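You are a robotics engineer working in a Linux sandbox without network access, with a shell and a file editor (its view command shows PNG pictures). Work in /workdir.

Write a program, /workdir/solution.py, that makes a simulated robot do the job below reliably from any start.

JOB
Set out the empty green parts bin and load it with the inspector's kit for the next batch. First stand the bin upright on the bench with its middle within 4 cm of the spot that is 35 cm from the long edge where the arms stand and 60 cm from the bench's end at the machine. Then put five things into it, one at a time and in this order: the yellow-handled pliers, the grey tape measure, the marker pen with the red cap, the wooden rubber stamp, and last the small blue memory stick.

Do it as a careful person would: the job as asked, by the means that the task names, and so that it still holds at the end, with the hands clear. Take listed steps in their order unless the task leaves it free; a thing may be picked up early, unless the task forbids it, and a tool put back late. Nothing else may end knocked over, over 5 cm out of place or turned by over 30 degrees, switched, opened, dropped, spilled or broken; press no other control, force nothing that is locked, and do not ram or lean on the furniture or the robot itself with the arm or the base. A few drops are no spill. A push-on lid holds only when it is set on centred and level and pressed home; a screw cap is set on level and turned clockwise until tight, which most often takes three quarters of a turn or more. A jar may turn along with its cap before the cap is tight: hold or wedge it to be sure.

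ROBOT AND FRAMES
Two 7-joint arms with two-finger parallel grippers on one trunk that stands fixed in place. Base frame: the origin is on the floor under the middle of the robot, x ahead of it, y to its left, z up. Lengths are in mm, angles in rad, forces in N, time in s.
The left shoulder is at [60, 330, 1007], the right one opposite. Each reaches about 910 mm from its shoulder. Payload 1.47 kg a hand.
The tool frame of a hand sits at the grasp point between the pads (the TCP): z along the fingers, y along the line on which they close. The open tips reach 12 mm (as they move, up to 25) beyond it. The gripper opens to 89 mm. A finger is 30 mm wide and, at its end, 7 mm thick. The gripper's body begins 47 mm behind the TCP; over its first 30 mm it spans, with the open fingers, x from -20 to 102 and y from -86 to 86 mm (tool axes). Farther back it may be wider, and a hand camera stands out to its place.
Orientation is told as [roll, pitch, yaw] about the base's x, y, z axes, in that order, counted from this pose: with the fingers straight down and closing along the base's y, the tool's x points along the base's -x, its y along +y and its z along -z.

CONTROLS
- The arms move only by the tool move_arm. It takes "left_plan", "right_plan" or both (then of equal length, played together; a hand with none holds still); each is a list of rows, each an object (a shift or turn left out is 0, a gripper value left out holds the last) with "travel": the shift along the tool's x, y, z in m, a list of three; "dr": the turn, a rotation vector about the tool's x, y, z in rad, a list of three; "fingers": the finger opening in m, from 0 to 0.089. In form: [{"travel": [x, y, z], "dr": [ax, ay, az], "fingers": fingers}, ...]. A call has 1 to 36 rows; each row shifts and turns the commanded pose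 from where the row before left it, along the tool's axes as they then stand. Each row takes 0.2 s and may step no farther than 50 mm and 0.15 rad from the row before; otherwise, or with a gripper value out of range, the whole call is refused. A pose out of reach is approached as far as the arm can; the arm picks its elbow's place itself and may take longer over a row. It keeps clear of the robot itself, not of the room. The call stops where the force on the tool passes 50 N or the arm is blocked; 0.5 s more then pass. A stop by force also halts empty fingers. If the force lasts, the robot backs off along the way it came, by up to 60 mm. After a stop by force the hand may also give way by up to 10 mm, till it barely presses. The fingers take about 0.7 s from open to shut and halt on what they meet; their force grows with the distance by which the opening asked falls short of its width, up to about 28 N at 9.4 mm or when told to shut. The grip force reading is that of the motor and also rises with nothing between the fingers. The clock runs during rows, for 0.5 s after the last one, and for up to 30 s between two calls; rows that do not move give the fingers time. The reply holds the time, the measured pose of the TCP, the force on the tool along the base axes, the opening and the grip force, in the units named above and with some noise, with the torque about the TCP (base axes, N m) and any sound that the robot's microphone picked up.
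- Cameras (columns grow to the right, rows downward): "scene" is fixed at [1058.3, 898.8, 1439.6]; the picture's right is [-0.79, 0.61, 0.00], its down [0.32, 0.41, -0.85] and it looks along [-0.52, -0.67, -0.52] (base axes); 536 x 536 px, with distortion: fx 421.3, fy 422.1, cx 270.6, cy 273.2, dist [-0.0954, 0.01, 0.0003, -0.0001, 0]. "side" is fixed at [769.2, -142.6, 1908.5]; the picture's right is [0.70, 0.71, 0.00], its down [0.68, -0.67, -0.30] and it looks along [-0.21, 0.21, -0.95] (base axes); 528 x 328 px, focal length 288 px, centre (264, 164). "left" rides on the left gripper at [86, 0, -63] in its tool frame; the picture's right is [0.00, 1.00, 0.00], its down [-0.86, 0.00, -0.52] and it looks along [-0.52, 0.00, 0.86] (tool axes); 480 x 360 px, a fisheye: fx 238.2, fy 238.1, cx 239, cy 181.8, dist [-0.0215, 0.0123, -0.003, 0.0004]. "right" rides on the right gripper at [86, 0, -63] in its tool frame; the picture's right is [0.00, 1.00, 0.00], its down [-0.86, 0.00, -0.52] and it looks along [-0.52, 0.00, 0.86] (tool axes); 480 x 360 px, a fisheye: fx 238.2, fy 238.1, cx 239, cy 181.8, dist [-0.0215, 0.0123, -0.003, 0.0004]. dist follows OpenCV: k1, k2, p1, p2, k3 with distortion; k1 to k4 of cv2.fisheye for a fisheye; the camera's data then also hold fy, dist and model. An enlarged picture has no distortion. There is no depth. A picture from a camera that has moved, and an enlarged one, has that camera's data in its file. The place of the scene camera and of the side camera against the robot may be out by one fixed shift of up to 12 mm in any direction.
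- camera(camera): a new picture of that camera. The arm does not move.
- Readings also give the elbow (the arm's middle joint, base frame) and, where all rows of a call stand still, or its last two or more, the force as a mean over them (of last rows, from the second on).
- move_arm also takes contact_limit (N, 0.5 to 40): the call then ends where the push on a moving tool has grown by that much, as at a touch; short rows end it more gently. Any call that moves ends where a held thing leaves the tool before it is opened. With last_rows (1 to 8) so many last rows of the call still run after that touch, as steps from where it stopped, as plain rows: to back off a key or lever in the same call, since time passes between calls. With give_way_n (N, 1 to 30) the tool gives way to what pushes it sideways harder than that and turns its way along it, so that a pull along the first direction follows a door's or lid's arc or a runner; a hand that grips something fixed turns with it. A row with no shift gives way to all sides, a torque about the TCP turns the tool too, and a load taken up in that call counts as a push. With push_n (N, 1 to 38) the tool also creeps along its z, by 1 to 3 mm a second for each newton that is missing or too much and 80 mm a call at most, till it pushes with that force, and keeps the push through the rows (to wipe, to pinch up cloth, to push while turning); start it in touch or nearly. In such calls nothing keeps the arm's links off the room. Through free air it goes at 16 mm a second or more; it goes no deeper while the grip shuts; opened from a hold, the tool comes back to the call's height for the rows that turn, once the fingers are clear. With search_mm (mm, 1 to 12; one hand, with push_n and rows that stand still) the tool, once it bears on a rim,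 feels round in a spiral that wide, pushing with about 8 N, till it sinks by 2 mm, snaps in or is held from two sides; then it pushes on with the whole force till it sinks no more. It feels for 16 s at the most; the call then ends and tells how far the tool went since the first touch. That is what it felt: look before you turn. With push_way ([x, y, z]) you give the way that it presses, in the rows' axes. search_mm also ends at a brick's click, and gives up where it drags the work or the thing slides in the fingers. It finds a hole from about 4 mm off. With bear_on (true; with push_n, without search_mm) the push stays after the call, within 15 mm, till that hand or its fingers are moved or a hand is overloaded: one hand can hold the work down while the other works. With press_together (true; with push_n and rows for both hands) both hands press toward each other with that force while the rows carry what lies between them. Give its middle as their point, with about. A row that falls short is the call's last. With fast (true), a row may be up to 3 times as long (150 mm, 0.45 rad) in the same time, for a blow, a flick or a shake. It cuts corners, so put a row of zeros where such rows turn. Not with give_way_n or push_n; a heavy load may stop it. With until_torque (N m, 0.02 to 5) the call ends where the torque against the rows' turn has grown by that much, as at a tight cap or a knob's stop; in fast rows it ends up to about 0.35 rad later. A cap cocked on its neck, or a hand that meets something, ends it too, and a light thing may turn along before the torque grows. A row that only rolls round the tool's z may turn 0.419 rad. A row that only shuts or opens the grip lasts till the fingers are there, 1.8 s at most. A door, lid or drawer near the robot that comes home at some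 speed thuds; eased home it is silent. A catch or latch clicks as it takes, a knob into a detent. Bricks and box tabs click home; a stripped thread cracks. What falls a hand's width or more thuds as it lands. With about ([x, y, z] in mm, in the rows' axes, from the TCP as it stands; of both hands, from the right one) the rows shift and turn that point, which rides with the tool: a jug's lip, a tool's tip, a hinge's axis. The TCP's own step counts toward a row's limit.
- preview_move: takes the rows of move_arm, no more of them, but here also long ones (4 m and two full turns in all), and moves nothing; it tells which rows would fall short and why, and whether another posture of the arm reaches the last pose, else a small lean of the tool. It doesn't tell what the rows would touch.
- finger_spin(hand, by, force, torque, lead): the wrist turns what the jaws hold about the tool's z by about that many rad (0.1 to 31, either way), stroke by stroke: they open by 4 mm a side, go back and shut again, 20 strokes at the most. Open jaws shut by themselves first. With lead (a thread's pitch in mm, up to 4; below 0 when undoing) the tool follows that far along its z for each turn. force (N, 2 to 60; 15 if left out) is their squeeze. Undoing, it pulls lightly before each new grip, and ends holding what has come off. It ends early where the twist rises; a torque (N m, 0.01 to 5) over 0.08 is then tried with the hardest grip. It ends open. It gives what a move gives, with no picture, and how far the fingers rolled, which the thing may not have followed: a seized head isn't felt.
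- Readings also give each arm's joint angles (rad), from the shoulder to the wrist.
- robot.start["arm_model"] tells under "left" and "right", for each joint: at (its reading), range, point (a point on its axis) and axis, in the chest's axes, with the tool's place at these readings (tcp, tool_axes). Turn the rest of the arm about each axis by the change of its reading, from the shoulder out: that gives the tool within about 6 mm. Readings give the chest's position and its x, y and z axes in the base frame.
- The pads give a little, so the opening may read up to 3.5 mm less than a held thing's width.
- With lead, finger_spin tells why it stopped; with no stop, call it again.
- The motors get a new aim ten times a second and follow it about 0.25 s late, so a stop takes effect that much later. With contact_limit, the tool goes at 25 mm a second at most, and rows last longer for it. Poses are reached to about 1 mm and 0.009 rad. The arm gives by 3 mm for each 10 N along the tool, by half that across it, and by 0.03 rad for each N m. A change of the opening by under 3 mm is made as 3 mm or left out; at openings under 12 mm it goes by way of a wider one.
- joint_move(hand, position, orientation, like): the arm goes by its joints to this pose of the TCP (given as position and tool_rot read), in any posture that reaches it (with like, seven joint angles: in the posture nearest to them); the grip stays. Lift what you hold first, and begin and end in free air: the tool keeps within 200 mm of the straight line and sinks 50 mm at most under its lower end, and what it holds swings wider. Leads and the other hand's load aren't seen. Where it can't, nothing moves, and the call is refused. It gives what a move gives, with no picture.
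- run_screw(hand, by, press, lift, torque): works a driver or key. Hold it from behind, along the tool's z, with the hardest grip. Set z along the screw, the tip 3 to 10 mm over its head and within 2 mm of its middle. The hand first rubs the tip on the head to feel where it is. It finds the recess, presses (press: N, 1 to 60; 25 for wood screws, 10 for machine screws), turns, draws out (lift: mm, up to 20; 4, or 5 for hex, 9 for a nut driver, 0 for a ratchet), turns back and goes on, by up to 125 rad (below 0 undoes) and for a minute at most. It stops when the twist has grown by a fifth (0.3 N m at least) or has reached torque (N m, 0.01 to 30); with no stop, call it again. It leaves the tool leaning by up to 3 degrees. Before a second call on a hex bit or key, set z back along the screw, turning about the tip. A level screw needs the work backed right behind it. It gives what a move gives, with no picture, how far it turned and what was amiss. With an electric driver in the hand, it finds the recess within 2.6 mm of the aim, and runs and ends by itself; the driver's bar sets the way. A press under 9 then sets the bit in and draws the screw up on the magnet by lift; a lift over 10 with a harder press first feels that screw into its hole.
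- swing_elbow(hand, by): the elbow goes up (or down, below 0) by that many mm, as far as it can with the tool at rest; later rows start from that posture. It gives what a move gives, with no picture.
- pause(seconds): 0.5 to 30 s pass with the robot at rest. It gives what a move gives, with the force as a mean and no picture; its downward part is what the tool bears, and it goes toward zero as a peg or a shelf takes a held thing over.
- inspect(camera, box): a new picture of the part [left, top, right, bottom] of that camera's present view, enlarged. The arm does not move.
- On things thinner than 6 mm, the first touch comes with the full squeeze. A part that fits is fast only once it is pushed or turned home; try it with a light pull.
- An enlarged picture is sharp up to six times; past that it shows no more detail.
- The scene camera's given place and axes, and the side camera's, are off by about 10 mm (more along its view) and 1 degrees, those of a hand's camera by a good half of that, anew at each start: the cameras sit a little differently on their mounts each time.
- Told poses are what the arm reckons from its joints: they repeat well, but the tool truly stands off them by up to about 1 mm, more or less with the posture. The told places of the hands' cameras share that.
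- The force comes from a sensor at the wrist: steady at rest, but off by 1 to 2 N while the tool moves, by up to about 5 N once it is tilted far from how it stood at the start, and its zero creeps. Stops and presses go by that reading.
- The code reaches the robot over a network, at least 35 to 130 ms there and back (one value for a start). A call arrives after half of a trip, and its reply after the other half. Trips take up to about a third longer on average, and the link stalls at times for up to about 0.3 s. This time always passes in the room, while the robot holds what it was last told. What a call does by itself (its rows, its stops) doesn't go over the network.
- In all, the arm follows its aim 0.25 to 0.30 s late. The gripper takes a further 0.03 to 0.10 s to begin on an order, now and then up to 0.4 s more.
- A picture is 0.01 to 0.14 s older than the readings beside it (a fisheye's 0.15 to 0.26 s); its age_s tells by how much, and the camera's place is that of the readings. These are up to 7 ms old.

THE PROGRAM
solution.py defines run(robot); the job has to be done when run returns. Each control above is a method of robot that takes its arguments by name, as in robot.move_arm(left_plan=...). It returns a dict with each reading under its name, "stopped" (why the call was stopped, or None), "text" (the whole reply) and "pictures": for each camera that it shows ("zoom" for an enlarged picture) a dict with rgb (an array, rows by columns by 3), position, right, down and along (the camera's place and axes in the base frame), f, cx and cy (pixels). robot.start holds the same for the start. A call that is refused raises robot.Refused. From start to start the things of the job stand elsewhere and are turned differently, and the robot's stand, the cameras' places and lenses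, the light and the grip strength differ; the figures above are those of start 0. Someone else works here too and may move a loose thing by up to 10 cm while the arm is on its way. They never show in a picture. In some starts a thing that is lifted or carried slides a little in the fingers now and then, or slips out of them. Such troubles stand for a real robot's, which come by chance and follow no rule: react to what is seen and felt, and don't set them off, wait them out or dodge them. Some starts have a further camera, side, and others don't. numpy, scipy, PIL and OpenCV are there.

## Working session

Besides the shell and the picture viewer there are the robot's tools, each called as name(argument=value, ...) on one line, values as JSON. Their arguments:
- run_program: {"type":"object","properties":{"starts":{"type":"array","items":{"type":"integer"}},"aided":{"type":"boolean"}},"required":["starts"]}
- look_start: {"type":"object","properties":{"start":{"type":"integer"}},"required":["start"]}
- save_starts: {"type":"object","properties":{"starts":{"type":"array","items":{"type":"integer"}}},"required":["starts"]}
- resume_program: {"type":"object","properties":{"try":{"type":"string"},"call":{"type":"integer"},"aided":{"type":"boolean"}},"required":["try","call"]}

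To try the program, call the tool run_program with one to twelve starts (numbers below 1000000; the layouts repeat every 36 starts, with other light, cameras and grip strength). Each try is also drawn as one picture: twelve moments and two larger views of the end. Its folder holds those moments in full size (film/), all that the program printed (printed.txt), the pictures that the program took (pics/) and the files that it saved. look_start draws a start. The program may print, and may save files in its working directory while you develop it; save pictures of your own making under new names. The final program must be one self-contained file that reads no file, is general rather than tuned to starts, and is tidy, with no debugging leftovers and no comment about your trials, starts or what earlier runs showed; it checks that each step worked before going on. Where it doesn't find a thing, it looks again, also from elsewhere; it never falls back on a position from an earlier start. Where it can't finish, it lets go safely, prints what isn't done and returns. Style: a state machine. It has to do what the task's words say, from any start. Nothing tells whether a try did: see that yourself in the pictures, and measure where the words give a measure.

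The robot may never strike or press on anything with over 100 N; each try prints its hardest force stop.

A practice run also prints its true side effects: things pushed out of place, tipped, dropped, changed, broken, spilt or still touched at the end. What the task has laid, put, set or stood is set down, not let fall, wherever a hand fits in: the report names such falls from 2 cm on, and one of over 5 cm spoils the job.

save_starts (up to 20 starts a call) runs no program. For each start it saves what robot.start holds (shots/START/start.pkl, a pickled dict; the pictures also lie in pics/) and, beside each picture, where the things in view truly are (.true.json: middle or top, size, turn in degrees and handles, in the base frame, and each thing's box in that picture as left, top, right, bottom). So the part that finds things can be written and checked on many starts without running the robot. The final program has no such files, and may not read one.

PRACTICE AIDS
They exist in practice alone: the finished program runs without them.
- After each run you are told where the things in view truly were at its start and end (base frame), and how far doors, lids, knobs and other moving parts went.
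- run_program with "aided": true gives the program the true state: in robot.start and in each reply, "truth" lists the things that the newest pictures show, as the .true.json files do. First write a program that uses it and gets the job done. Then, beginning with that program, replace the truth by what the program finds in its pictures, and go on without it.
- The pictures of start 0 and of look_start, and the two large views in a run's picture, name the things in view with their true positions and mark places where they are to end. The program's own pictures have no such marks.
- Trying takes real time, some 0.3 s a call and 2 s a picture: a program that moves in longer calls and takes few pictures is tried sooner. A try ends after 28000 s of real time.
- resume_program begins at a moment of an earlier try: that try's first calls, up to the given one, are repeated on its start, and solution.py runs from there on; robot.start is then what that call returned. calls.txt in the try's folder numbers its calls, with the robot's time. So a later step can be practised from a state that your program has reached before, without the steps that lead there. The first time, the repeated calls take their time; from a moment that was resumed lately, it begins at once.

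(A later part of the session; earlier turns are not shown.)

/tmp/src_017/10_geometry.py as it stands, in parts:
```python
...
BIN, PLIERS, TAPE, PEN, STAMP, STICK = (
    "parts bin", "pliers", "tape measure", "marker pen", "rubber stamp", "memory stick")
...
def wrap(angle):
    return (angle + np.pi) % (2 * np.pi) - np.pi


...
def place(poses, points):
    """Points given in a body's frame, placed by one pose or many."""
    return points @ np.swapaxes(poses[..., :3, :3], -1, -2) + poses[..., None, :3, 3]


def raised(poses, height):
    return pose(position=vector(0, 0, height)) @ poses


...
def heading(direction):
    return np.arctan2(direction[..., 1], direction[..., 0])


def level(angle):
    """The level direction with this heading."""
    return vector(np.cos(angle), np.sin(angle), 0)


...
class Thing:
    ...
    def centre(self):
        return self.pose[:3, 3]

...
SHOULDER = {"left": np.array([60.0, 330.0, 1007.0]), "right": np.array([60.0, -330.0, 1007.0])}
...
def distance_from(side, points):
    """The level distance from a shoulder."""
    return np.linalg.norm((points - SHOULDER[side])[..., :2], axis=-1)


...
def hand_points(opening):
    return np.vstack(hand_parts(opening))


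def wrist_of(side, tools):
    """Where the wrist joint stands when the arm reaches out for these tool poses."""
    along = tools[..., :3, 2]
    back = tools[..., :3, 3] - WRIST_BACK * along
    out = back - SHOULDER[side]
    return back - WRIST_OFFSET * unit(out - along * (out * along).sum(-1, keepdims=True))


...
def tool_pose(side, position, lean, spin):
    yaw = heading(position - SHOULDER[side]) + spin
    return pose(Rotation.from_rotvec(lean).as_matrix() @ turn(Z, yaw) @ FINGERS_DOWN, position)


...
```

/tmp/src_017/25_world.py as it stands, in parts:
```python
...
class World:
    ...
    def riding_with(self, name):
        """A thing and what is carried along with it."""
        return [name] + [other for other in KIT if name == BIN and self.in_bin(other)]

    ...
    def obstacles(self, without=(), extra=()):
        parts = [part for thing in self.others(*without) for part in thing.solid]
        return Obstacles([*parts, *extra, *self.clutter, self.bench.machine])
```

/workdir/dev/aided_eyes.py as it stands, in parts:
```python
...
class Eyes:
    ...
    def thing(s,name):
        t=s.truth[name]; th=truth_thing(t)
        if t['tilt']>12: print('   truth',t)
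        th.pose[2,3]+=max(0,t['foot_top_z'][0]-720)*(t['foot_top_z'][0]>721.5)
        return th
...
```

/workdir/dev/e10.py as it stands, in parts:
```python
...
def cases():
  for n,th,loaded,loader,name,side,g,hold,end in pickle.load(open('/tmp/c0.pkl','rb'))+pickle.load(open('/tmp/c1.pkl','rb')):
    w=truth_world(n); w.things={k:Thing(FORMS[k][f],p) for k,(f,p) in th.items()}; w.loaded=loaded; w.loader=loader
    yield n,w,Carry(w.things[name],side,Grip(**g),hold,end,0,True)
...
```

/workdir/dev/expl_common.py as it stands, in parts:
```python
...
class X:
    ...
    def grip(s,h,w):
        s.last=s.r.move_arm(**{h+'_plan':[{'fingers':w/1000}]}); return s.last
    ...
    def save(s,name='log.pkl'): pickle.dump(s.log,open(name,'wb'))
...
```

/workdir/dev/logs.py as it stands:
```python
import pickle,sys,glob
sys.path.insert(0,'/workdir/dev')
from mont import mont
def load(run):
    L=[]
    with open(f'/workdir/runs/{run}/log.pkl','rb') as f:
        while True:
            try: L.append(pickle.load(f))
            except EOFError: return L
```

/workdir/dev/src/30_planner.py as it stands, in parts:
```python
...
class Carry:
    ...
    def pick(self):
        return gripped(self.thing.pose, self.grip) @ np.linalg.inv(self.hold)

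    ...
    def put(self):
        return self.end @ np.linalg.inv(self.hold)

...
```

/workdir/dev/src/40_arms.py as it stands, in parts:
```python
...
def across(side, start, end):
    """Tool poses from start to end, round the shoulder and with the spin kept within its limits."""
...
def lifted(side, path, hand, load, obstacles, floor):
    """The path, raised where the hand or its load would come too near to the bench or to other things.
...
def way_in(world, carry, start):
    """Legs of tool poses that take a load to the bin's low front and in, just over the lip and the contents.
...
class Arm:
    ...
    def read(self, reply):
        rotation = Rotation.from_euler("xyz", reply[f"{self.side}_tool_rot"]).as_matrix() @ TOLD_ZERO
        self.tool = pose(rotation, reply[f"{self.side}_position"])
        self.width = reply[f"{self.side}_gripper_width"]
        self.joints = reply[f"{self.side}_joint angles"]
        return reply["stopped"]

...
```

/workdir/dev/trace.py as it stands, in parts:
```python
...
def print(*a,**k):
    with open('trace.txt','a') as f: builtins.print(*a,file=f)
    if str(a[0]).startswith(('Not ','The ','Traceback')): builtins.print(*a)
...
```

```bash
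cd /workdir/runs; for d in 011_* 013_* 014_* 015_* 016_* 017_* 019_* 020_* 021_* 022_*; do grep -B3 -A5 "held thing left" $d/trace.txt 2>/dev/null | grep -E "grasp->|held thing|slipped|transport->|set_down->|see[0-9]" | cut -c1-130 | sed "s/^/$d /" | sed 's/stopped in row/row/; s/the held thing left the tool.*//' ; done | grep -vE "see[0-9]+ (DOUBT|bin)" | head -150
```

```text
011_start38 [186s #94] grasp->CARRY width 3.2 off [0.8 0.1 0.8] cpu0.0
011_start38    stop left [744.  324.  899.6] row 5 (left hand): 
011_start57 [422s #252] grasp->CARRY width 18.0 off [0.5 0.2 0.4] cpu0.0
011_start57    stop right [ 732.3 -169.3  908. ] row 10 (right hand): 
011_start70 [245s #142] grasp->CARRY width 32.0 off [-0.3 -0.6  0.1] cpu0.0
011_start70    stop right [ 786.2 -148.6  946.4] row 6 (right hand): 
011_start70 [400s #245] grasp->CARRY width 18.0 off [-0.   0.3 -0.1] cpu0.0
011_start70    stop right [ 680.6 -114.7  906.9] row 6 (right hand): 
013_start38 [263s #118] grasp->CARRY width 3.2 off [0.2 0.3 0.2] cpu0
013_start38    stop left [802.7 -46.2 914.9] row 25 (left hand): 
013_start38 The parts bin slipped out of the fingers.
013_start38 [276s #121] transport->CHECK width 0.0 off [ -8.9   4.8 175.3] cpu0
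013_start44 [113s #42] grasp->CARRY width 3.2 off [0.5 0.2 0.1] cpu0
013_start44    stop left [799.  -14.2 928.3] row 23 (left hand): 
013_start44 The parts bin slipped out of the fingers.
013_start44 [124s #45] transport->CHECK width 0.0 off [ -5.   27.3 190.4] cpu0
014_start72    see17 measure f0 0.97 (rival 0.54) [ 635. -158.  752.] moved 1.7 0.04  err(0.4,-0.8,1) tilt1
014_start72 [271s #131] grasp->CARRY width 32.0 off [0.7 0.9 0.7] cpu0
014_start72    stop right [ 660.3 -142.8  900.3] row 8 (right hand): 
014_start72 The tape measure slipped out of the fingers.
014_start72 [279s #134] transport->CHECK width 0.0 off [-93.1 -90.4 211.1] cpu0
014_start72    see18 measure f0 0.72 (rival 0.35) [ 677. -134.  770.] moved 17.0 0.22  err(0.7,0.6,1) tilt1
014_start72    see25 stamp f0 0.92 (rival 0.35) [557.  63. 758.] moved 2.5 0.09  err(-2.1,0.9,-0) tilt0
014_start72 [388s #194] grasp->CARRY width 31.2 off [-0.1  0.3  0.2] cpu0
014_start72    stop right [697.1  13.5 971.8] row 20 (right hand): 
014_start72 The rubber stamp slipped out of the fingers.
014_start72 [399s #197] transport->CHECK width 0.0 off [-45.9  24.4 268.8] cpu0
014_start72    see26 stamp f0 0.92 (rival 0.33) [640. -31. 758.] moved 72.8 1.80  err(0.2,-0.0,-1) tilt0
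014_start72    see27 stamp f0 0.94 (rival 0.37) [639. -30. 758.] moved 1.9 0.01  err(-1.4,0.9,-1) tilt0
014_start72 [420s #211] grasp->CARRY width 31.2 off [0.1 0.  0.2] cpu0
014_start72    stop right [659.  -23.5 970.2] row 8 (right hand): 
014_start72 The rubber stamp slipped out of the fingers.
014_start72 [428s #214] transport->CHECK width 0.0 off [-83.5 -12.6 267.7] cpu0
014_start72    see28 stamp f1 0.66 (rival 0.27) [578.  74. 735.] moved 133.9 1.87  err(-0.8,0.6,-2) tilt89
014_start72    see34 stick f0 0.97 (rival 0.00) [ 735. -196.  723.] moved 2.3 0.02  err(-1.5,-1.1,0) tilt0
014_start72 [546s #277] grasp->CARRY width 18.0 off [-0.1 -0.2  2.4] cpu0
014_start72    stop right [ 759.3 -152.2  918.3] row 7 (right hand): 
014_start72 The memory stick slipped out of the fingers.
014_start72 [554s #280] transport->CHECK width 0.0 off [ -51.3 -152.1  230.7] cpu0
014_start72    see35 stick NOT SEEN [(np.float64(0.5), 0, array([ 761., -196.,  723.])), (np.float64(0.5), 0, array([ 761., -196.,  723.]))] [
014_start72    see36 stick NOT SEEN [(np.float64(0.51), 0, array([ 762., -194.,  723.])), (np.float64(0.51), 0, array([ 762., -194.,  723.]))]
014_start74 [191s #88] grasp->CARRY width 3.2 off [0.3 0.7 0.3] cpu0
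014_start74    stop left [803.4 -47.1 877.5] row 24 (left hand): 
014_start74 The parts bin slipped out of the fingers.
014_start74 [202s #91] transport->CHECK width 0.0 off [ -4.2   2.5 139.7] cpu0
014_start74    see30 pen f0 0.88 (rival 0.68) [ 680. -243.  727.] moved 1.5 0.01  err(0.7,0.7,-0) tilt0
014_start74 [498s #258] grasp->CARRY width 16.8 off [ 0.3 -0.5  1.6] cpu0
014_start74    stop right [ 702.2 -173.3  810.8] row 6 (right hand): 
014_start74 The marker pen slipped out of the fingers.
014_start74 [506s #261] transport->CHECK width 0.0 off [-106.8 -211.3  143.3] cpu0
014_start74    see31 pen f0 0.87 (rival 0.69) [ 706. -205.  727.] moved 37.1 0.19  err(1.2,0.1,-0) tilt0
014_start76    see10 pliers f0 0.93 (rival 0.60) [ 555. -158.  728.] moved 2.7 0.00  err(-1.1,-1.8,0) tilt1
014_start76 [137s #60] grasp->CARRY width 49.9 off [ 0.3  0.4 -0.3] cpu0
014_start76    stop right [ 717.1 -102.6  926.7] row 14 (right hand): 
014_start76 The pliers slipped out of the fingers.
014_start76 [146s #63] transport->CHECK width 0.0 off [-131.5  -47.2  263.5] cpu0
014_start76    see11 pliers f0 0.81 (rival 0.65) [ 675. -117.  728.] moved 49.3 0.44  err(1.1,-0.3,-1) tilt1
014_start76 [177s #80] grasp->CARRY width 3.2 off [ 0.  -0.6 -0.7] cpu0
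014_start76    stop left [789.6 147.8 876.6] row 10 (left hand): 
014_start76 The parts bin slipped out of the fingers.
014_start76 [185s #83] transport->CHECK width 0.0 off [  7.5 -26.8 135.2] cpu0
015_start100    see21 measure f0 1.01 (rival 0.00) [ 824. -201.  752.] moved 0.5 0.00  err(1.2,-0.8,1) tilt1
015_start100 [344s #174] grasp->CARRY width 32.0 off [ 0.  -0.7  1.7] cpu0
015_start100    stop right [ 802.3 -127.6  902.2] row 7 (right hand): 
015_start100 The tape measure slipped out of the fingers.
015_start100 [352s #177] transport->CHECK width 0.0 off [  31.7 -122.6  212.2] cpu0
015_start100    see22 measure NOT SEEN [(np.float64(0.59), 1, array([ 855., -114.,  734.])), (np.float64(0.57), 0, array([ 844., -128.,  752.])
015_start100    see23 measure NOT SEEN [(np.float64(0.71), 1, array([967., 365., 734.])), (np.float64(0.7), 1, array([965., 358., 734.]))] [854
015_start91    see12 pliers f0 0.90 (rival 0.58) [583. -44. 731.] moved 2.7 0.01  err(-1.1,-1.2,1) tilt1
015_start91 [184s #83] grasp->CARRY width 49.6 off [-0.8  0.  -0.7] cpu0
015_start91    stop left [668.2 -33.  853.2] row 7 (left hand): 
015_start91 The pliers slipped out of the fingers.
015_start91 [192s #86] transport->CHECK width 0.0 off [-204.7  -83.   187.4] cpu0
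015_start91    see13 pliers f0 0.84 (rival 0.61) [650. -31. 731.] moved 20.4 0.04  err(-0.1,-0.9,-0) tilt1
016_start100    see8 stick f0 0.93 (rival 0.00) [ 752. -110.  723.] moved 4.0 0.04  err(-0.1,-0.6,0) tilt0
016_start100 [102s #39] grasp->CARRY width 18.0 off [ 0.  -0.6  2.2] cpu0
016_start100    stop right [ 746.7 -112.7  845.1] row 4 (right hand): 
016_start100 The memory stick slipped out of the fingers.
016_start100 [109s #42] transport->CHECK width 0.0 off [ 54.   28.8 196.5] cpu0
016_start100    see9 stick f0 0.97 (rival 0.00) [ 755. -112.  723.] moved 7.4 0.03  err(2.2,-0.2,0) tilt0
016_start100    see10 stick f0 0.94 (rival 0.00) [ 753. -112.  723.] moved 1.8 0.00  err(0.3,0.1,0) tilt0
016_start100 [131s #56] grasp->CARRY width 18.0 off [0.  0.4 1.2] cpu0
016_start100    stop right [ 724.7 -128.4  776.6] row 8 (right hand): 
016_start100 The memory stick slipped out of the fingers.
016_start100 [139s #59] transport->CHECK width 0.0 off [ 30.3  17.9 129.4] cpu0
016_start100    see11 stick f0 0.95 (rival 0.00) [ 736. -122.  723.] moved 12.5 0.07  err(2.2,-0.2,0) tilt0
016_start100    see18 pliers f0 0.91 (rival 0.57) [606.  84. 726.] moved 1.4 0.00  err(1.9,0.9,-0) tilt1
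016_start100 [277s #139] grasp->CARRY width 52.5 off [ 0.1 -1.1  1.5] cpu0
016_start100    stop left [594.1  79.5 767.9] row 3 (left hand): 
016_start100 The pliers slipped out of the fingers.
016_start100 [284s #141] transport->CHECK width 0.0 off [ 11.8  54.2 122.4] cpu0
016_start100    see19 pliers f0 0.89 (rival 0.61) [604.  83. 726.] moved 2.3 0.03  err(2.7,0.5,-0) tilt1
016_start100    see20 pliers f0 0.90 (rival 0.59) [603.  84. 726.] moved 1.2 0.00  err(1.8,1.3,-0) tilt1
016_start100    see22 pliers f0 0.90 (rival 0.60) [587.  13. 726.] moved 1.9 0.00  err(1.5,-0.2,-0) tilt1
016_start100 [353s #178] grasp->CARRY width 50.0 off [0.7 0.1 1.3] cpu0
016_start100    stop right [607.7  18.9 849.7] row 5 (right hand): 
016_start100 The pliers slipped out of the fingers.
016_start100 [361s #181] transport->CHECK width 0.0 off [-227.9  -16.5  188.3] cpu0
016_start100    see23 pliers f0 0.92 (rival 0.61) [605.  14. 726.] moved 2.7 0.13  err(1.6,0.6,-0) tilt1
016_start110    see8 pliers f0 0.90 (rival 0.58) [654.  43. 728.] moved 0.9 0.00  err(0.1,-0.7,-0) tilt1
016_start110 [111s #42] grasp->CARRY width 53.0 off [-0.1 -0.6 -1.2] cpu0
016_start110    stop left [627.8  33.3 777.8] row 11 (left hand): 
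016_start110 The pliers slipped out of the fingers.
016_start110 [120s #45] transport->CHECK width 0.0 off [ 36.1  -2.2 132.1] cpu0
016_start110    see9 pliers f0 0.92 (rival 0.62) [640.  32. 728.] moved 4.2 0.15  err(0.2,-1.0,-1) tilt1
016_start110    see24 pen f0 0.96 (rival 0.74) [ 646. -301.  730.] moved 0.9 0.00  err(-0.6,-0.0,-0) tilt108
016_start110 [398s #197] grasp->CARRY width 16.7 off [-0.3  0.6 -1.1] cpu0
016_start110    stop right [ 716.5 -171.   806.8] row 7 (right hand): 
016_start110 The marker pen slipped out of the fingers.
016_start110 [406s #200] transport->CHECK width 0.0 off [ -88.1 -213.9  138.5] cpu0
016_start110    see25 pen f0 0.87 (rival 0.70) [ 714. -203.  730.] moved 44.3 0.19  err(-0.1,1.6,-1) tilt0
016_start112    see16 pen f0 0.91 (rival 0.72) [ 654. -377.  729.] moved 0.9 0.01  err(0.2,-1.0,0) tilt0
016_start112 [232s #114] grasp->CARRY width 16.6 off [ 0.2 -0.2 -0.6] cpu0
016_start112    stop right [ 629.7 -389.7  770.9] row 3 (right hand): 
016_start112 The marker pen slipped out of the fingers.
016_start112 [238s #116] transport->CHECK width 0.0 off [-201.1 -338.7   99.3] cpu0
016_start112    see17 pen f0 0.93 (rival 0.70) [ 654. -378.  729.] moved 1.2 0.02  err(-0.5,0.1,-1) tilt0
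016_start112    see18 pen f0 0.91 (rival 0.72) [ 655. -378.  729.] moved 1.2 0.01  err(0.6,-0.5,-0) tilt0
016_start112    see24 stick f0 0.98 (rival 0.00) [ 696. -218.  725.] moved 1.7 0.02  err(0.9,-2.0,-1) tilt0
016_start112 [348s #180] grasp->CARRY width 17.9 off [ 0.1 -0.4 -1.5] cpu0
016_start112    stop right [ 700.4 -213.4  921.7] row 7 (right hand): 
016_start112 The memory stick slipped out of the fingers.
016_start112 [356s #183] transport->CHECK width 0.0 off [-123.6 -168.   237.9] cpu0
016_start112    see25 stick f0 0.92 (rival 0.00) [ 713. -196.  725.] moved 13.7 2.63  err(1.7,-2.0,-1) tilt0
016_start113 [107s #40] grasp->CARRY width 3.2 off [0.  0.2 0.2] cpu0
016_start113    stop left [781.1 210.6 875.1] row 5 (left hand): 
016_start113 The parts bin slipped out of the fingers.
016_start113 [115s #43] transport->CHECK width 0.0 off [-27.2 193.  132.9] cpu0
016_start113    see18 pen f0 0.95 (rival 0.73) [ 596. -296.  730.] moved 1.2 0.00  err(-0.1,-0.8,-1) tilt0
016_start113 [270s #127] grasp->CARRY width 16.8 off [-0.3  0.  -1.4] cpu0
016_start113    stop right [ 568.5 -299.5  770.9] row 3 (right hand): 
016_start113 The marker pen slipped out of the fingers.
016_start113 [275s #129] transport->CHECK width 0.0 off [-257.7 -249.8   92.7] cpu0
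016_start113    see19 pen f0 0.92 (rival 0.71) [ 596. -297.  730.] moved 0.6 0.00  err(-0.1,0.4,-0) tilt0
016_start113    see20 pen f0 0.95 (rival 0.73) [ 596. -297.  730.] moved 0.6 0.00  err(-0.4,-0.0,-0) tilt0
016_start115    see10 pliers f0 0.90 (rival 0.61) [ 571. -125.  728.] moved 1.2 0.00  err(1.9,2.1,0) tilt1
016_start115 [156s #64] grasp->CARRY width 49.6 off [ 1.2 -0.3 -0.9] cpu0
016_start115    stop right [633.8 -97.2 854.8] row 8 (right hand): 
016_start115 The pliers slipped out of the fingers.
016_start115 [164s #67] transport->CHECK width 0.0 off [-199.3  -86.4  191.4] cpu0
016_start115    see11 pliers f0 0.83 (rival 0.62) [ 623. -117.  728.] moved 15.5 0.14  err(0.9,0.6,-0) tilt1
016_start72    see20 pen f0 0.92 (rival 0.71) [ 640. -343.  729.] moved 2.5 0.01  err(0.1,1.2,-0) tilt0
016_start72 [315s #148] grasp->CARRY width 16.8 off [ 0.1 -0.2 -0.3] cpu0
016_start72    stop right [ 712.5 -224.4  822.3] row 8 (right hand): 
016_start72 The marker pen slipped out of the fingers.
016_start72 [323s #151] transport->CHECK width 0.0 off [ -97.3 -218.7  148.3] cpu0
016_start72    see21 pen f0 0.86 (rival 0.68) [ 703. -270.  729.] moved 42.2 0.24  err(0.7,0.6,-1) tilt0
017_start100    see8 measure f1 0.92 (rival 0.22) [ 855. -114.  736.] moved 0.8 0.00  err(1.1,-0.7,1) tilt90
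017_start100 [452s #41] grasp->CARRY width 72.0 off [ 0.7 -0.4  0.5] cpu0
017_start100    stop right [ 842.1 -117.2  882.6] row 4 (right hand): 
```

```bash
cd /workdir/dev; cat kin.py; python - <<'P'
import pickle
s=pickle.load(open('/workdir/shots/0/start.pkl','rb'))
for j in s['arm_model']['right'] if isinstance(s['arm_model']['right'],list) else s['arm_model']['right'].items(): print(j)
P
grep -nE "^(16[0-9]|17[0-9]|18[0-9]|19[0-9]|20[0-9]) right" ../runs/022_start6/joints.txt | cut -c1-150; cat e10.py e11.py simplan.py
```

```text
import numpy as np
from scipy.spatial.transform import Rotation as Rot
DOWN=np.diag([-1.,1.,-1.])
def rpy_to_R(r): return Rot.from_euler('xyz',r).as_matrix()@DOWN
def R_to_rpy(R): return Rot.from_matrix(R@DOWN).as_euler('xyz')
def unit(v):
    v=np.asarray(v,float); return v/np.linalg.norm(v)
def rows_between(p0,R0,p1,R1,fingers=None,step=45.,turn=0.14):
    rv=Rot.from_matrix(R0.T@R1).as_rotvec()
    n=max(1,int(np.ceil(max(np.linalg.norm(p1-p0)/step,np.linalg.norm(rv)/turn))))
    rows=[];R=R0.copy();dR=Rot.from_rotvec(rv/n).as_matrix()
    for i in range(n):
        row={'travel':[float(x) for x in R.T@(p1-p0)/n/1000],'dr':[float(x) for x in rv/n]}
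        if fingers is not None: row['fingers']=fingers/1000
        rows.append(row);R=R@dR
    return rows
def look_R(z,xhint):
    z=unit(z);x=np.asarray(xhint,float);x=unit(x-z*(x@z));return np.column_stack([x,np.cross(z,x),z])
def skew(a): return np.array([[0,-a[2],a[1]],[a[2],0,-a[0]],[-a[1],a[0],0]])
class Arm:
    def __init__(s,start,h):
        m=start['arm_model'][h]; C=np.array(start['chest axes']).T; c=np.array(start['chest position'])
        C=np.eye(3)
        s.q0=np.array(m['at']); s.rng=np.array(m['range']); s.P=np.array(m['point'])@C.T+c
        s.A=np.array([unit(a) for a in m['axis']])@C.T; s.tcp=C@np.array(m['tcp'])+c
        s.Rt=C@np.array(m['tool_axes']).T
        s.K=[skew(a) for a in s.A]; s.K2=[k@k for k in s.K]; s.h=h
    def fk(s,q,full=False):
        R=np.eye(3);t=np.zeros(3);P=[];A=[]
        for i in range(7):
            P.append(R@s.P[i]+t);A.append(R@s.A[i])
            d=q[i]-s.q0[i];Ri=np.eye(3)+np.sin(d)*s.K[i]+(1-np.cos(d))*s.K2[i]
            t=t+R@(s.P[i]-Ri@s.P[i]);R=R@Ri
        p=R@s.tcp+t;Rt=R@s.Rt
        return (p,Rt,np.array(P),np.array(A)) if full else (p,Rt)
    def ik(s,p,R,q=None,n=100):
        if q is None:
            a=np.arctan2(p[1]-s.P[0][1],p[0]-s.P[0][0])*s.A[0][2]
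            q=np.array([a,0.5,0,1.7,0,1.0,0.])
        q=np.array(q,float)
        for it in range(n):
            pp,RR,P,A=s.fk(q,True)
            e=np.r_[(p-pp)/300,Rot.from_matrix(R@RR.T).as_rotvec()]
            J=np.vstack([np.cross(A,pp-P).T/300,A.T])
            Ji=J.T@np.linalg.inv(J@J.T+1e-4*np.eye(6))
            z=np.zeros(7);z[2]=-0.3*q[2]
            dq=Ji@e+(np.eye(7)-Ji@J)@z*(it<n-10)
            dq*=min(1,0.3/np.abs(dq).max())
            q=np.clip(q+dq,s.rng[:,0],s.rng[:,1])
            if np.abs(dq).max()<1e-4:break
        return q,np.linalg.norm(e[:3])*300,np.linalg.norm(e[3:])
SH={'left':np.array([60,330,1007.]),'right':np.array([60,-330,1007.])}
def tool_R(heading,tilt,side=0.,spin=0.):
    # fingers lean outward by tilt along heading; camera on the outer side
    return Rot.from_euler('ZXY',[heading,side,-tilt]).as_matrix()@np.diag([1.,-1,-1])@Rot.from_euler('z',spin).as_matrix()
def wrist_dist(h,p,R):
    z=R[:,2];F=p-247*z-SH[h];n=unit(F-z*(F@z));return np.linalg.norm(F-76*n)
('at', [1.00566, -0.39183, -0.33615, 1.85825, -0.12654, 1.65475, -2.45899])
('range', [[-3.05433, 3.05433], [-2.02458, 2.05949], [-3.05433, 3.05433], [-0.05236, 3.15905], [-3.05433, 3.05433], [-1.65806, 3.10669], [-3.05433, 3.05433]])
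('point', [[60.0, -330.0, 0.0], [60.0, -330.0, 0.0], [0.1, -424.5, 270.8], [39.2, -395.1, 289.7], [305.2, -191.5, 395.0], [305.2, -191.5, 395.0], [364.2, -143.5, 298.0]])
('axis', [[0.0, 0.0, 1.0], [-0.8445, 0.5355, 0.0], [-0.2045, -0.3226, 0.9242], [-0.634, 0.763, 0.126], [0.7732, 0.6286, 0.0838], [-0.6308, 0.7759, 0.0003], [-0.0002, 0.0002, -1.0]])
('slides', [False, False, False, False, False, False, False])
('tcp', [364.2, -143.5, 148.2])
('tool_axes', [[-1.0, 0.0, 0.0002], [0.0, 1.0, 0.0002], [-0.0002, 0.0002, -1.0]])
140:160 right [752. -52. 793.] spin -0.81 lean [-0.24 -0.52  0.  ] [0.988, 1.162, -0.819, 1.257, 0.394, 0.616, 0.829]
141:161 right [752. -52. 893.] spin -0.81 lean [-0.24 -0.52  0.  ] [1.009, 1.009, -0.871, 1.234, 0.332, 0.77, 0.801]
142:162 right [720. -70. 954.] spin -0.00 lean [ 0.19 -0.51  0.  ] [0.789, 0.548, -0.494, 1.616, 0.45, 0.518, -0.279]
143:163 right [720. -71. 954.] spin 0.00 lean [ 0.2  -0.51  0.  ] [0.784, 0.546, -0.489, 1.616, 0.454, 0.52, -0.29]
144:164 right [720. -71. 954.] spin 0.00 lean [ 0.2  -0.51  0.  ] [0.784, 0.546, -0.489, 1.616, 0.454, 0.52, -0.29]
145:166 right [ 562. -299.  854.] spin 0.05 lean [ 0.07 -0.54  0.  ] [0.497, 0.127, -0.307, 2.48, 0.874, -0.005, -0.784]
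146:167 right [ 563. -299.  854.] spin 0.05 lean [ 0.06 -0.54  0.  ] [0.499, 0.127, -0.309, 2.48, 0.873, -0.005, -0.782]
147:168 right [ 563. -299.  854.] spin 0.05 lean [ 0.06 -0.54  0.  ] [0.499, 0.127, -0.309, 2.48, 0.873, -0.005, -0.782]
148:170 right [ 563. -299.  854.] spin 0.05 lean [ 0.06 -0.54  0.  ] [0.499, 0.127, -0.309, 2.48, 0.873, -0.005, -0.782]
149:171 right [ 563. -300.  854.] spin 0.06 lean [ 0.07 -0.55  0.  ] [0.459, 0.129, -0.26, 2.475, 0.942, -0.019, -0.859]
150:172 right [ 562. -301.  763.] spin 0.06 lean [ 0.06 -0.54  0.  ] [0.471, 0.443, -0.279, 2.203, 2.18, 0.059, -2.039]
151:173 right [ 563. -301.  748.] spin 0.06 lean [ 0.06 -0.54  0.  ] [0.503, 0.49, -0.321, 2.187, 2.236, 0.094, -2.079]
152:174 right [ 563. -302.  751.] spin 0.06 lean [ 0.06 -0.54  0.  ] [0.499, 0.483, -0.316, 2.189, 2.227, 0.089, -2.072]
153:175 right [ 563. -301.  752.] spin 0.06 lean [ 0.07 -0.55  0.  ] [0.499, 0.476, -0.323, 2.196, 2.234, 0.105, -2.079]
154:176 right [ 563. -301.  772.] spin 0.06 lean [ 0.07 -0.55  0.  ] [0.456, 0.415, -0.262, 2.215, 2.128, 0.051, -1.988]
155:177 right [ 556. -227.  805.] spin 0.05 lean [ 0.08 -0.53  0.  ] [0.271, 0.349, 0.147, 2.204, 1.932, -0.188, -1.841]
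156:178 right [ 556. -228.  805.] spin 0.05 lean [ 0.08 -0.53  0.  ] [0.272, 0.349, 0.143, 2.204, 1.934, -0.187, -1.841]
157:179 right [ 556. -228.  805.] spin 0.05 lean [ 0.08 -0.53  0.  ] [0.272, 0.349, 0.143, 2.204, 1.934, -0.187, -1.841]
158:180 right [ 556. -228.  906.] spin 0.05 lean [ 0.08 -0.53  0.  ] [-0.525, 0.332, 0.984, 2.002, 2.335, -0.543, -2.412]
159:181 right [ 614. -216.  975.] spin 0.00 lean [ 0.03 -0.16  0.  ] [-0.108, 0.97, 1.009, 0.801, 2.309, -1.489, -2.8]
160:182 right [ 614. -216.  975.] spin 0.00 lean [ 0.03 -0.17  0.  ] [-0.11, 0.97, 1.007, 0.801, 2.307, -1.489, -2.8]
161:183 right [ 614. -216.  975.] spin 0.00 lean [ 0.03 -0.17  0.  ] [-0.11, 0.97, 1.007, 0.801, 2.307, -1.489, -2.8]
162:185 right [ 613. -216. 1007.] spin 0.00 lean [ 0.04 -0.17  0.  ] [0.049, 1.054, 1.019, 0.436, 2.231, -1.662, -2.923]
163:186 right [ 612. -216. 1010.] spin -0.00 lean [ 0.03 -0.17  0.  ] [0.045, 1.045, 1.009, 0.445, 2.244, -1.662, -2.92]
164:187 right [ 549. -230.  854.] spin -0.01 lean [ 0.11 -0.53  0.  ] [-0.304, 0.305, 0.717, 2.131, 2.239, -0.347, -2.206]
165:188 right [ 552. -229.  854.] spin -0.01 lean [ 0.11 -0.54  0.  ] [-0.278, 0.302, 0.691, 2.135, 2.218, -0.333, -2.18]
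166:189 right [ 552. -229.  854.] spin -0.01 lean [ 0.11 -0.54  0.  ] [-0.278, 0.302, 0.691, 2.136, 2.218, -0.333, -2.18]
167:190 right [ 552. -229.  854.] spin -0.01 lean [ 0.11 -0.54  0.  ] [-0.278, 0.302, 0.691, 2.136, 2.218, -0.333, -2.18]
168:192 right [ 552. -229.  854.] spin -0.01 lean [ 0.11 -0.54  0.  ] [-0.278, 0.302, 0.691, 2.136, 2.218, -0.333, -2.18]
169:193 right [ 548. -231.  853.] spin 0.01 lean [ 0.11 -0.54  0.  ] [-0.302, 0.293, 0.71, 2.149, 2.227, -0.325, -2.201]
170:194 right [ 549. -231.  763.] spin -0.00 lean [ 0.1  -0.53  0.  ] [0.639, 0.45, -0.293, 2.187, 2.279, 0.017, -2.066]
171:195 right [ 550. -231.  749.] spin 0.00 lean [ 0.1  -0.54  0.  ] [0.698, 0.499, -0.367, 2.18, 2.351, 0.073, -2.115]
172:196 right [ 550. -231.  752.] spin 0.00 lean [ 0.1  -0.54  0.  ] [0.695, 0.489, -0.36, 2.183, 2.34, 0.065, -2.11]
173:197 right [ 550. -231.  752.] spin -0.00 lean [ 0.11 -0.54  0.  ] [0.681, 0.485, -0.347, 2.185, 2.328, 0.07, -2.098]
174:198 right [ 550. -231.  772.] spin -0.00 lean [ 0.11 -0.54  0.  ] [0.627, 0.421, -0.281, 2.201, 2.236, 0.014, -2.03]
175:199 right [588. -88. 867.] spin 0.61 lean [ 0.15 -0.44  0.  ] [-0.143, 0.784, 1.014, 1.627, 2.014, -0.834, -2.904]
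176:200 right [588. -88. 869.] spin 0.61 lean [ 0.15 -0.44  0.  ] [-0.145, 0.782, 1.018, 1.623, 2.018, -0.838, -2.908]
177:201 right [588. -88. 869.] spin 0.61 lean [ 0.15 -0.44  0.  ] [-0.145, 0.784, 1.018, 1.623, 2.016, -0.838, -2.908]
178:203 right [647. -69. 878.] spin 0.63 lean [ 0.15 -0.44  0.  ] [-0.093, 1.239, 1.431, 1.192, 1.6, -1.237, -3.058]
179:204 right [648. -68. 879.] spin 0.63 lean [ 0.15 -0.44  0.  ] [-0.089, 1.239, 1.433, 1.185, 1.604, -1.237, -3.065]
180:205 right [648. -71. 884.] spin 0.62 lean [ 0.14 -0.44  0.  ] [-0.089, 1.232, 1.435, 1.175, 1.609, -1.246, -3.065]
181:206 right [575. -92. 858.] spin 0.30 lean [ 0.34 -0.66  0.  ] [-0.565, 1.152, 1.499, 2.157, 1.131, -1.014, -2.016]
182:207 right [575. -92. 859.] spin 0.30 lean [ 0.34 -0.66  0.  ] [-0.565, 1.152, 1.499, 2.157, 1.131, -1.014, -2.016]
183:209 right [808. -22. 870.] spin 0.34 lean [ 0.34 -0.67  0.  ] [0.536, 0.939, -0.185, 1.253, 0.62, 0.246, -0.796]
__name__='x'; exec(open('/workdir/dev/simplan.py').read())
def cases():
  for n,th,loaded,loader,name,side,g,hold,end in pickle.load(open('/tmp/c0.pkl','rb'))+pickle.load(open('/tmp/c1.pkl','rb')):
    w=truth_world(n); w.things={k:Thing(FORMS[k][f],p) for k,(f,p) in th.items()}; w.loaded=loaded; w.loader=loader
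    yield n,w,Carry(w.things[name],side,Grip(**g),hold,end,0,True)
if len(sys.argv)>1 and sys.argv[1]=='go':
  from collections import defaultdict
  S=defaultdict(list)
  for n,w,c in cases():
    ld=place(c.hold,c.thing.form.points); ob=w.obstacles(w.riding_with(c.thing.name)); hand=hand_points(float(c.grip.width))
    st=raised(c.pick,20); a,b,d=way_in(w,c); H=lambda p:place(p,ld)[...,2].min(-1)-w.bench.top; lf=lambda p:lifted(c.side,p,hand,ld,ob,w.bench.top)
    for back in (0,20,40):
      a2=pose(position=-back*w.things[BIN].pose[:3,0])@a
      for mode in (0,.5,1):
        inw=max(distance_from(c.side,st[:3,3])-distance_from(c.side,a2[:3,3]),0); pos=st[:3,3]-inw*unit((st[:3,3]-SHOULDER[c.side])*(1,1,0))
        l,s=lean_and_spin(c.side,np.stack([st,a2])); corner=tool_pose(c.side,pos,l[0]*(1-mode)+l[1]*mode,s[0]*(1-mode)+s[1]*mode)
        p=lf(np.vstack([across(c.side,st,corner)[:-1],across(c.side,corner,a2)])); h=H(p)
        S[back,mode,c.thing.name].append((h.mean(),h.max(),len(h),w.bench.room(place(p,np.array([c.hold[:3,3]]))).min()))
  for back in (0,20,40):
    for mode in (0,.5,1): print(back,mode,' | '.join(f"{k[-5:]} {a[:,0].mean():.0f} hi{(a[:,1]>105).sum():2d} n{a[:,2].mean():.0f} room{a[:,3].min():.0f}" for k in KIT for a in [np.array(S[back,mode,k])]))
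import sys; sys.argv=['x']; exec(open('/workdir/dev/e10.py').read())
from collections import defaultdict
S=defaultdict(list)
for n,w,c in cases():
    ld=place(c.hold,c.thing.form.points); ob=w.obstacles(w.riding_with(c.thing.name)); hand=hand_points(float(c.grip.width)); B=w.things[BIN]
    st=raised(c.pick,20); H=lambda p:place(p,ld)[...,2].min(-1)-w.bench.top; legs=way_in(w,c,st); r=[len(legs)]
    for stops in legs:
        p=lifted(c.side,np.vstack([across(c.side,x,y) for x,y in zip([st,*stops],stops)]),hand,ld,ob,w.bench.top); st=p[-1]; h=H(p); r+=[h.mean(),h.max(),h[-1],len(p)]
    S[c.thing.name,len(legs)].append(r)
for k in S:
    a=np.array(S[k]); print(k,len(a)); print(np.percentile(a,(0,50,100),axis=0).round(1))
exec(open('/workdir/dev/vload.py').read())
def desc(c):
    if c is None: return 'NONE'
    return f"{c.thing.name.split()[-1][:4]}{'>' if c.final else '~'}{c.side[0]}{c.grip.width:.0f}c{c.cost:.0f}"+('' if c.final else f"@{c.end[0,3]:.0f},{c.end[1,3]:.0f}"+('L' if c.end_form is not FORMS[c.thing.name][0] else ''))
def settle(c):
    m=FORMS[c.thing.name][0] if c.thing.form.ajar else c.end_form; low=place(c.end,m.points)[:,2].min()
    return Thing(m,m.resting(*c.end[:2,3],Thing(m,c.end).yaw,low))
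def placed(w): return w.things[BIN].matches(w.bin_target(),10,.15)
def sim(w,tag):
    t0=time.time(); out=[f'{tag} {w.loader[0]}']; n=Counter()
    while True:
        und=[BIN]*(not placed(w))+[k for k in KIT if not w.in_bin(k)]
        if not und: break
        k=und[0]; n[k]+=1
        if n[k]>10: out.append('LOOP'); break
        c=choose_carry(w,k); out.append(desc(c))
        if c is None: out.append('('+k+')'); break
        w.update(settle(c))
    print(*out,f'{time.time()-t0:.0f}s',flush=True)
if __name__=='__main__':
  for n in map(int,sys.argv[1:]): sim(truth_world(n),n)
```

```bash
cd /workdir/dev; cat vload.py; cat > e12.py <<'P'
exec(open('/workdir/dev/vload.py').read())
import re,glob
def bend(side,tools):
    out=wrist_of(side,tools)-SHOULDER[side]; d=np.linalg.norm(out,axis=-1)
    a=np.arccos(np.clip((351**2+d**2-297.6**2)/(2*351*d),-1,1))
    pitch=np.arcsin(out[...,2]/d)-a-0.15
    fore=level(heading(out))*np.cos(pitch)[...,None]+Z*np.sin(pitch)[...,None]
    z=tools[...,:3,2]; down=np.cross(fore,np.cross(Z,level(heading(out))))*-1
    return np.arctan2((z*down).sum(-1),(z*fore).sum(-1)), np.arcsin((z*np.cross(Z,level(heading(out)))).sum(-1))
R=[]
for f in sorted(glob.glob('/workdir/runs/0[12][0-9]_*/joints.txt')):
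    last=None
    for l in open(f):
        m=re.match(r'(\d+) (\w+) \[(.*?)\] spin (\S+) lean \[(.*?)\] \[(.*)\]',l)
        if not m: continue
        side=m[2]; p=np.array(m[3].split(),float); le=np.array(m[5].split(),float); j=np.array(m[6].split(','),float)
        t=tool_pose(side,p,le,float(m[4])); b,s=bend(side,t)
        R.append((b,s,*j,int(f.split('/')[3][:3]),int(f.split('start')[1].split('/')[0]),int(m[1])))
R=np.array(R); np.save('/tmp/bend.npy',R); print(len(R))
ok=(np.abs(R[:,4])<0.1)&(np.abs(R[:,1])<0.1); print('bend vs j6',np.percentile(np.abs(R[ok,0])-R[ok,7],(5,50,95)), np.percentile(R[ok,0],(0,5,50)))
for lo,hi in zip(np.arange(-.4,.8,.1),np.arange(-.3,.9,.1)):
    k=(np.abs(R[:,0])>=lo)&(np.abs(R[:,0])<hi) if 0 else (R[:,0]>=lo)&(R[:,0]<hi)
    if k.any(): print(f'{lo:.1f}',k.sum(),'j5',np.percentile(np.abs(R[k,6]),(50,90,100)).round(2),'j6',np.percentile(R[k,7],(0,10,50)).round(2))
P
OMP_NUM_THREADS=1 python e12.py
```

```text
import sys,glob,os,time,pickle
for f in('src/10_geometry','src/20_vision','src/25_world','src/22_survey','src/30_planner','src/40_arms','src/50_eyes','truth'): exec(compile(open(f'/workdir/dev/{f}.py').read(),f,'exec'))
from logs import load,mont
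np.set_printoptions(suppress=True,linewidth=170,precision=2)
def runs_of(*pre): return [os.path.basename(os.path.dirname(p)) for p in sorted(glob.glob('/workdir/runs/0*/log.pkl')) if os.path.basename(os.path.dirname(p))[:3] in pre]
def casts(L): return {s:colour_cast([l['pic'] for l in L if l['tag']=='survey' and l['side']==s]) for s in SHOULDER}
def view_of(l,C): return View(l['side'],l['pic'],l['tool'],l['width'],C[l['side']])
def replay(l):
    "world and view as the program had them"
    w=World(Bench(*l['bench']),{k:Thing(FORMS[k][f],p) for k,(f,p) in l['believed'].items()},loaded=set(l['loaded']))
    v=view_of(l,l['casts']); v.bound_by(w.bench); return w,v.remounted(l['mounts'])
PAL={'red':(255,0,0),'wood':(255,140,0),'yellow':(255,255,0),'green':(0,200,0),'blue':(0,80,255),'dark':(255,0,255)}
def paint(v,rgb):
    im=(rgb*.6).astype(np.uint8)
    for c,k in PAL.items(): im[v.mask(c)]=k
    cs,_=cv2.findContours(v.blind.astype(np.uint8),cv2.RETR_LIST,cv2.CHAIN_APPROX_NONE); cv2.drawContours(im,cs,-1,(0,255,255),1)
    return im
def overlay(v,rgb,th,others,size=200,pad=.7):
    s=Sighting(th,v,v.hiding(th,others)); px=v.pixels(th.points); c=(px.min(0)+px.max(0))/2; h=np.ptp(px,axis=0).max()*pad; k=size/2/h
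    M=np.array([[k,0,size/2-c[0]*k],[0,k,size/2-c[1]*k]]); im=cv2.warpAffine(rgb,M,(size,size),flags=cv2.INTER_CUBIC)
    im=(255*(im/255.)**.7).astype(np.uint8)
    m=cv2.warpAffine(v.mask(COLOUR[th.name]).astype(np.uint8)*255,M,(size,size))>127
    cv2.drawContours(im,cv2.findContours(m.astype(np.uint8),cv2.RETR_LIST,cv2.CHAIN_APPROX_NONE)[0],-1,(0,255,255),1)
    for p in (v.pixels(place(th.pose,s.edge_points()))-c)*k+size/2: cv2.circle(im,tuple(int(round(x)) for x in p),1,(255,0,255),-1)
    return im
10475
bend vs j6 [0.06 0.07 0.08] [-0.36  0.14  0.8 ]
-0.4 33 j5 [1.02 2.24 2.35] j6 [-0.58 -0.58 -0.42]
-0.3 57 j5 [1.09 2.08 2.28] j6 [-1.07 -0.81 -0.33]
-0.2 72 j5 [1.04 1.62 1.93] j6 [-1.19 -0.26 -0.02]
-0.1 131 j5 [0.99 1.43 2.23] j6 [-0.55 -0.15 -0.03]
-0.0 207 j5 [0.54 1.08 2.24] j6 [-0.35 -0.03  0.03]
0.1 348 j5 [0.54 1.07 2.02] j6 [-1.    0.07  0.15]
0.2 697 j5 [0.24 0.75 2.34] j6 [-0.84  0.15  0.2 ]
0.3 413 j5 [0.41 0.95 1.6 ] j6 [-1.24  0.27  0.35]
0.4 470 j5 [0.31 0.78 2.26] j6 [-1.25  0.37  0.42]
0.5 922 j5 [0.21 0.57 0.97] j6 [0.42 0.45 0.51]
0.6 952 j5 [0.2  0.65 1.06] j6 [0.52 0.55 0.61]
0.7 1124 j5 [0.17 0.5  1.2 ] j6 [0.62 0.65 0.71]
```

```bash
cd /workdir/dev; cat > e13.py <<'P'
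import sys; sys.argv=['x']; exec(open('/workdir/dev/e10.py').read())
exec(open('/workdir/dev/e12.py').read().split('R=[]')[0].split('import re,glob')[1])
from collections import defaultdict
S=defaultdict(list)
for n,w,c in cases():
    ld=place(c.hold,c.thing.form.points); ob=w.obstacles(w.riding_with(c.thing.name)); hand=hand_points(float(c.grip.width)); B=w.things[BIN]
    st=raised(c.pick,20); legs=way_in(w,c,st); P=[]
    for stops in legs:
        p=lifted(c.side,np.vstack([across(c.side,x,y) for x,y in zip([st,*stops],stops)]),hand,ld,ob,w.bench.top); st=p[-1]; P.append(p)
    P=np.vstack(P); b=lambda t:bend(c.side,t)[0]; tot=lambda t:np.hypot(*bend(c.side,t))
    loc=place(np.linalg.inv(B.pose),c.thing.centre[None])[0]
    S[c.thing.name].append((distance_from(c.side,c.pick[:3,3]),b(c.pick),bend(c.side,c.pick)[1],b(raised(c.pick,100)),b(P).min(),tot(P).min(),b(c.put),bend(c.side,c.put)[1],*loc[:2],wrap(heading(c.pick[:3,0])-B.yaw),wrap(heading(c.put[:3,0])-B.yaw)))
print('r, bend pick, side, hover, min path, min tot, put, side, x,y in bin frame, facing pick, facing put')
for k in S:
    a=np.array(S[k]); print(k,len(a)); print(np.percentile(a,(0,10,50,90,100),axis=0).round(2))
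P
OMP_NUM_THREADS=1 python e13.py
```

```text
r, bend pick, side, hover, min path, min tot, put, side, x,y in bin frame, facing pick, facing put
pliers 36
[[ 506.78   -0.58   -0.77   -0.32   -0.5     0.02    0.16   -0.19 -311.17 -208.31   -2.57   -1.  ]
 [ 535.13   -0.47   -0.68   -0.22   -0.4     0.18    0.16   -0.19 -290.75  -68.3    -1.65   -0.98]
 [ 567.43    0.31    0.63    0.5     0.3     0.38    0.16   -0.18 -257.42  -25.17    0.97   -0.96]
 [ 620.51    1.32    0.76    1.49    0.42    0.45    0.27   -0.18 -221.32   47.73    1.47   -0.96]
 [ 644.39    2.02    0.77    2.22    0.44    0.48    0.27   -0.18 -211.71   86.85    1.97   -0.96]]
tape measure 36
[[ 585.6     0.13   -0.58    0.32    0.09    0.09    0.62   -0.45 -243.06 -364.34   -1.54   -0.72]
 [ 701.12    0.33   -0.54    0.5     0.12    0.18    0.62   -0.45 -137.9  -277.05   -1.29   -0.72]
 [ 755.07    0.62    0.18    0.8     0.35    0.41    0.62   -0.45  -85.43 -225.87    0.11   -0.72]
 [ 781.46    0.97    0.53    1.15    0.49    0.69    0.69   -0.45  -46.54 -157.09    0.86   -0.72]
 [ 813.16    1.2     0.57    1.45    0.52    0.71    0.72   -0.45  -10.81  -24.51    1.12   -0.72]]
marker pen 36
[[ 504.41   -0.3    -0.55   -0.     -0.29    0.01    0.4    -0.03 -314.33 -401.82   -1.99    0.73]
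 [ 534.2    -0.17   -0.53    0.08   -0.19    0.03    0.56   -0.03 -296.64 -295.99   -1.32    0.78]
 [ 574.62    0.28    0.03    0.5    -0.05    0.06    0.69   -0.02 -253.78 -252.78   -0.22    0.79]
 [ 627.85    0.95    0.54    1.14    0.13    0.16    0.75    0.04 -210.29 -179.72    1.21    0.8 ]
 [ 805.48    1.12    0.55    1.3     0.21    0.21    0.75    0.05  -78.5  -140.12    1.36    0.8 ]]
rubber stamp 36
[[ 539.76    0.11   -0.47    0.39    0.19    0.26    0.84    0.33 -285.76  -54.83   -1.29    0.97]
 [ 590.87    0.18   -0.46    0.42    0.25    0.28    0.84    0.34 -259.89   95.21   -0.92    0.97]
 [ 632.03    0.44   -0.03    0.65    0.46    0.53    0.86    0.36 -224.    144.75    0.26    0.98]
 [ 715.64    1.04    0.46    1.25    0.62    0.71    0.96    0.36 -164.41  212.66    1.51    0.99]
 [ 763.31    1.2     0.47    1.42    0.68    0.78    0.96    0.36 -132.09  237.56    1.84    0.99]]
memory stick 36
[[ 589.1    -0.03   -0.53    0.18   -0.1     0.01    0.48    0.18 -225.62 -247.36   -1.19    0.66]
 [ 627.47    0.02   -0.25    0.22   -0.09    0.02    0.51    0.2  -191.7  -175.62   -0.5     0.68]
 [ 655.39    0.16    0.09    0.34   -0.      0.13    0.71    0.21 -160.19 -134.72    0.06    0.72]
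 [ 718.6     0.81    0.53    1.01    0.15    0.26    0.75    0.22 -109.07 -107.48    1.32    0.75]
 [ 828.32    1.43    0.55    1.6     0.21    0.3     0.75    0.22  -23.66  -11.6     1.85    0.76]]
```

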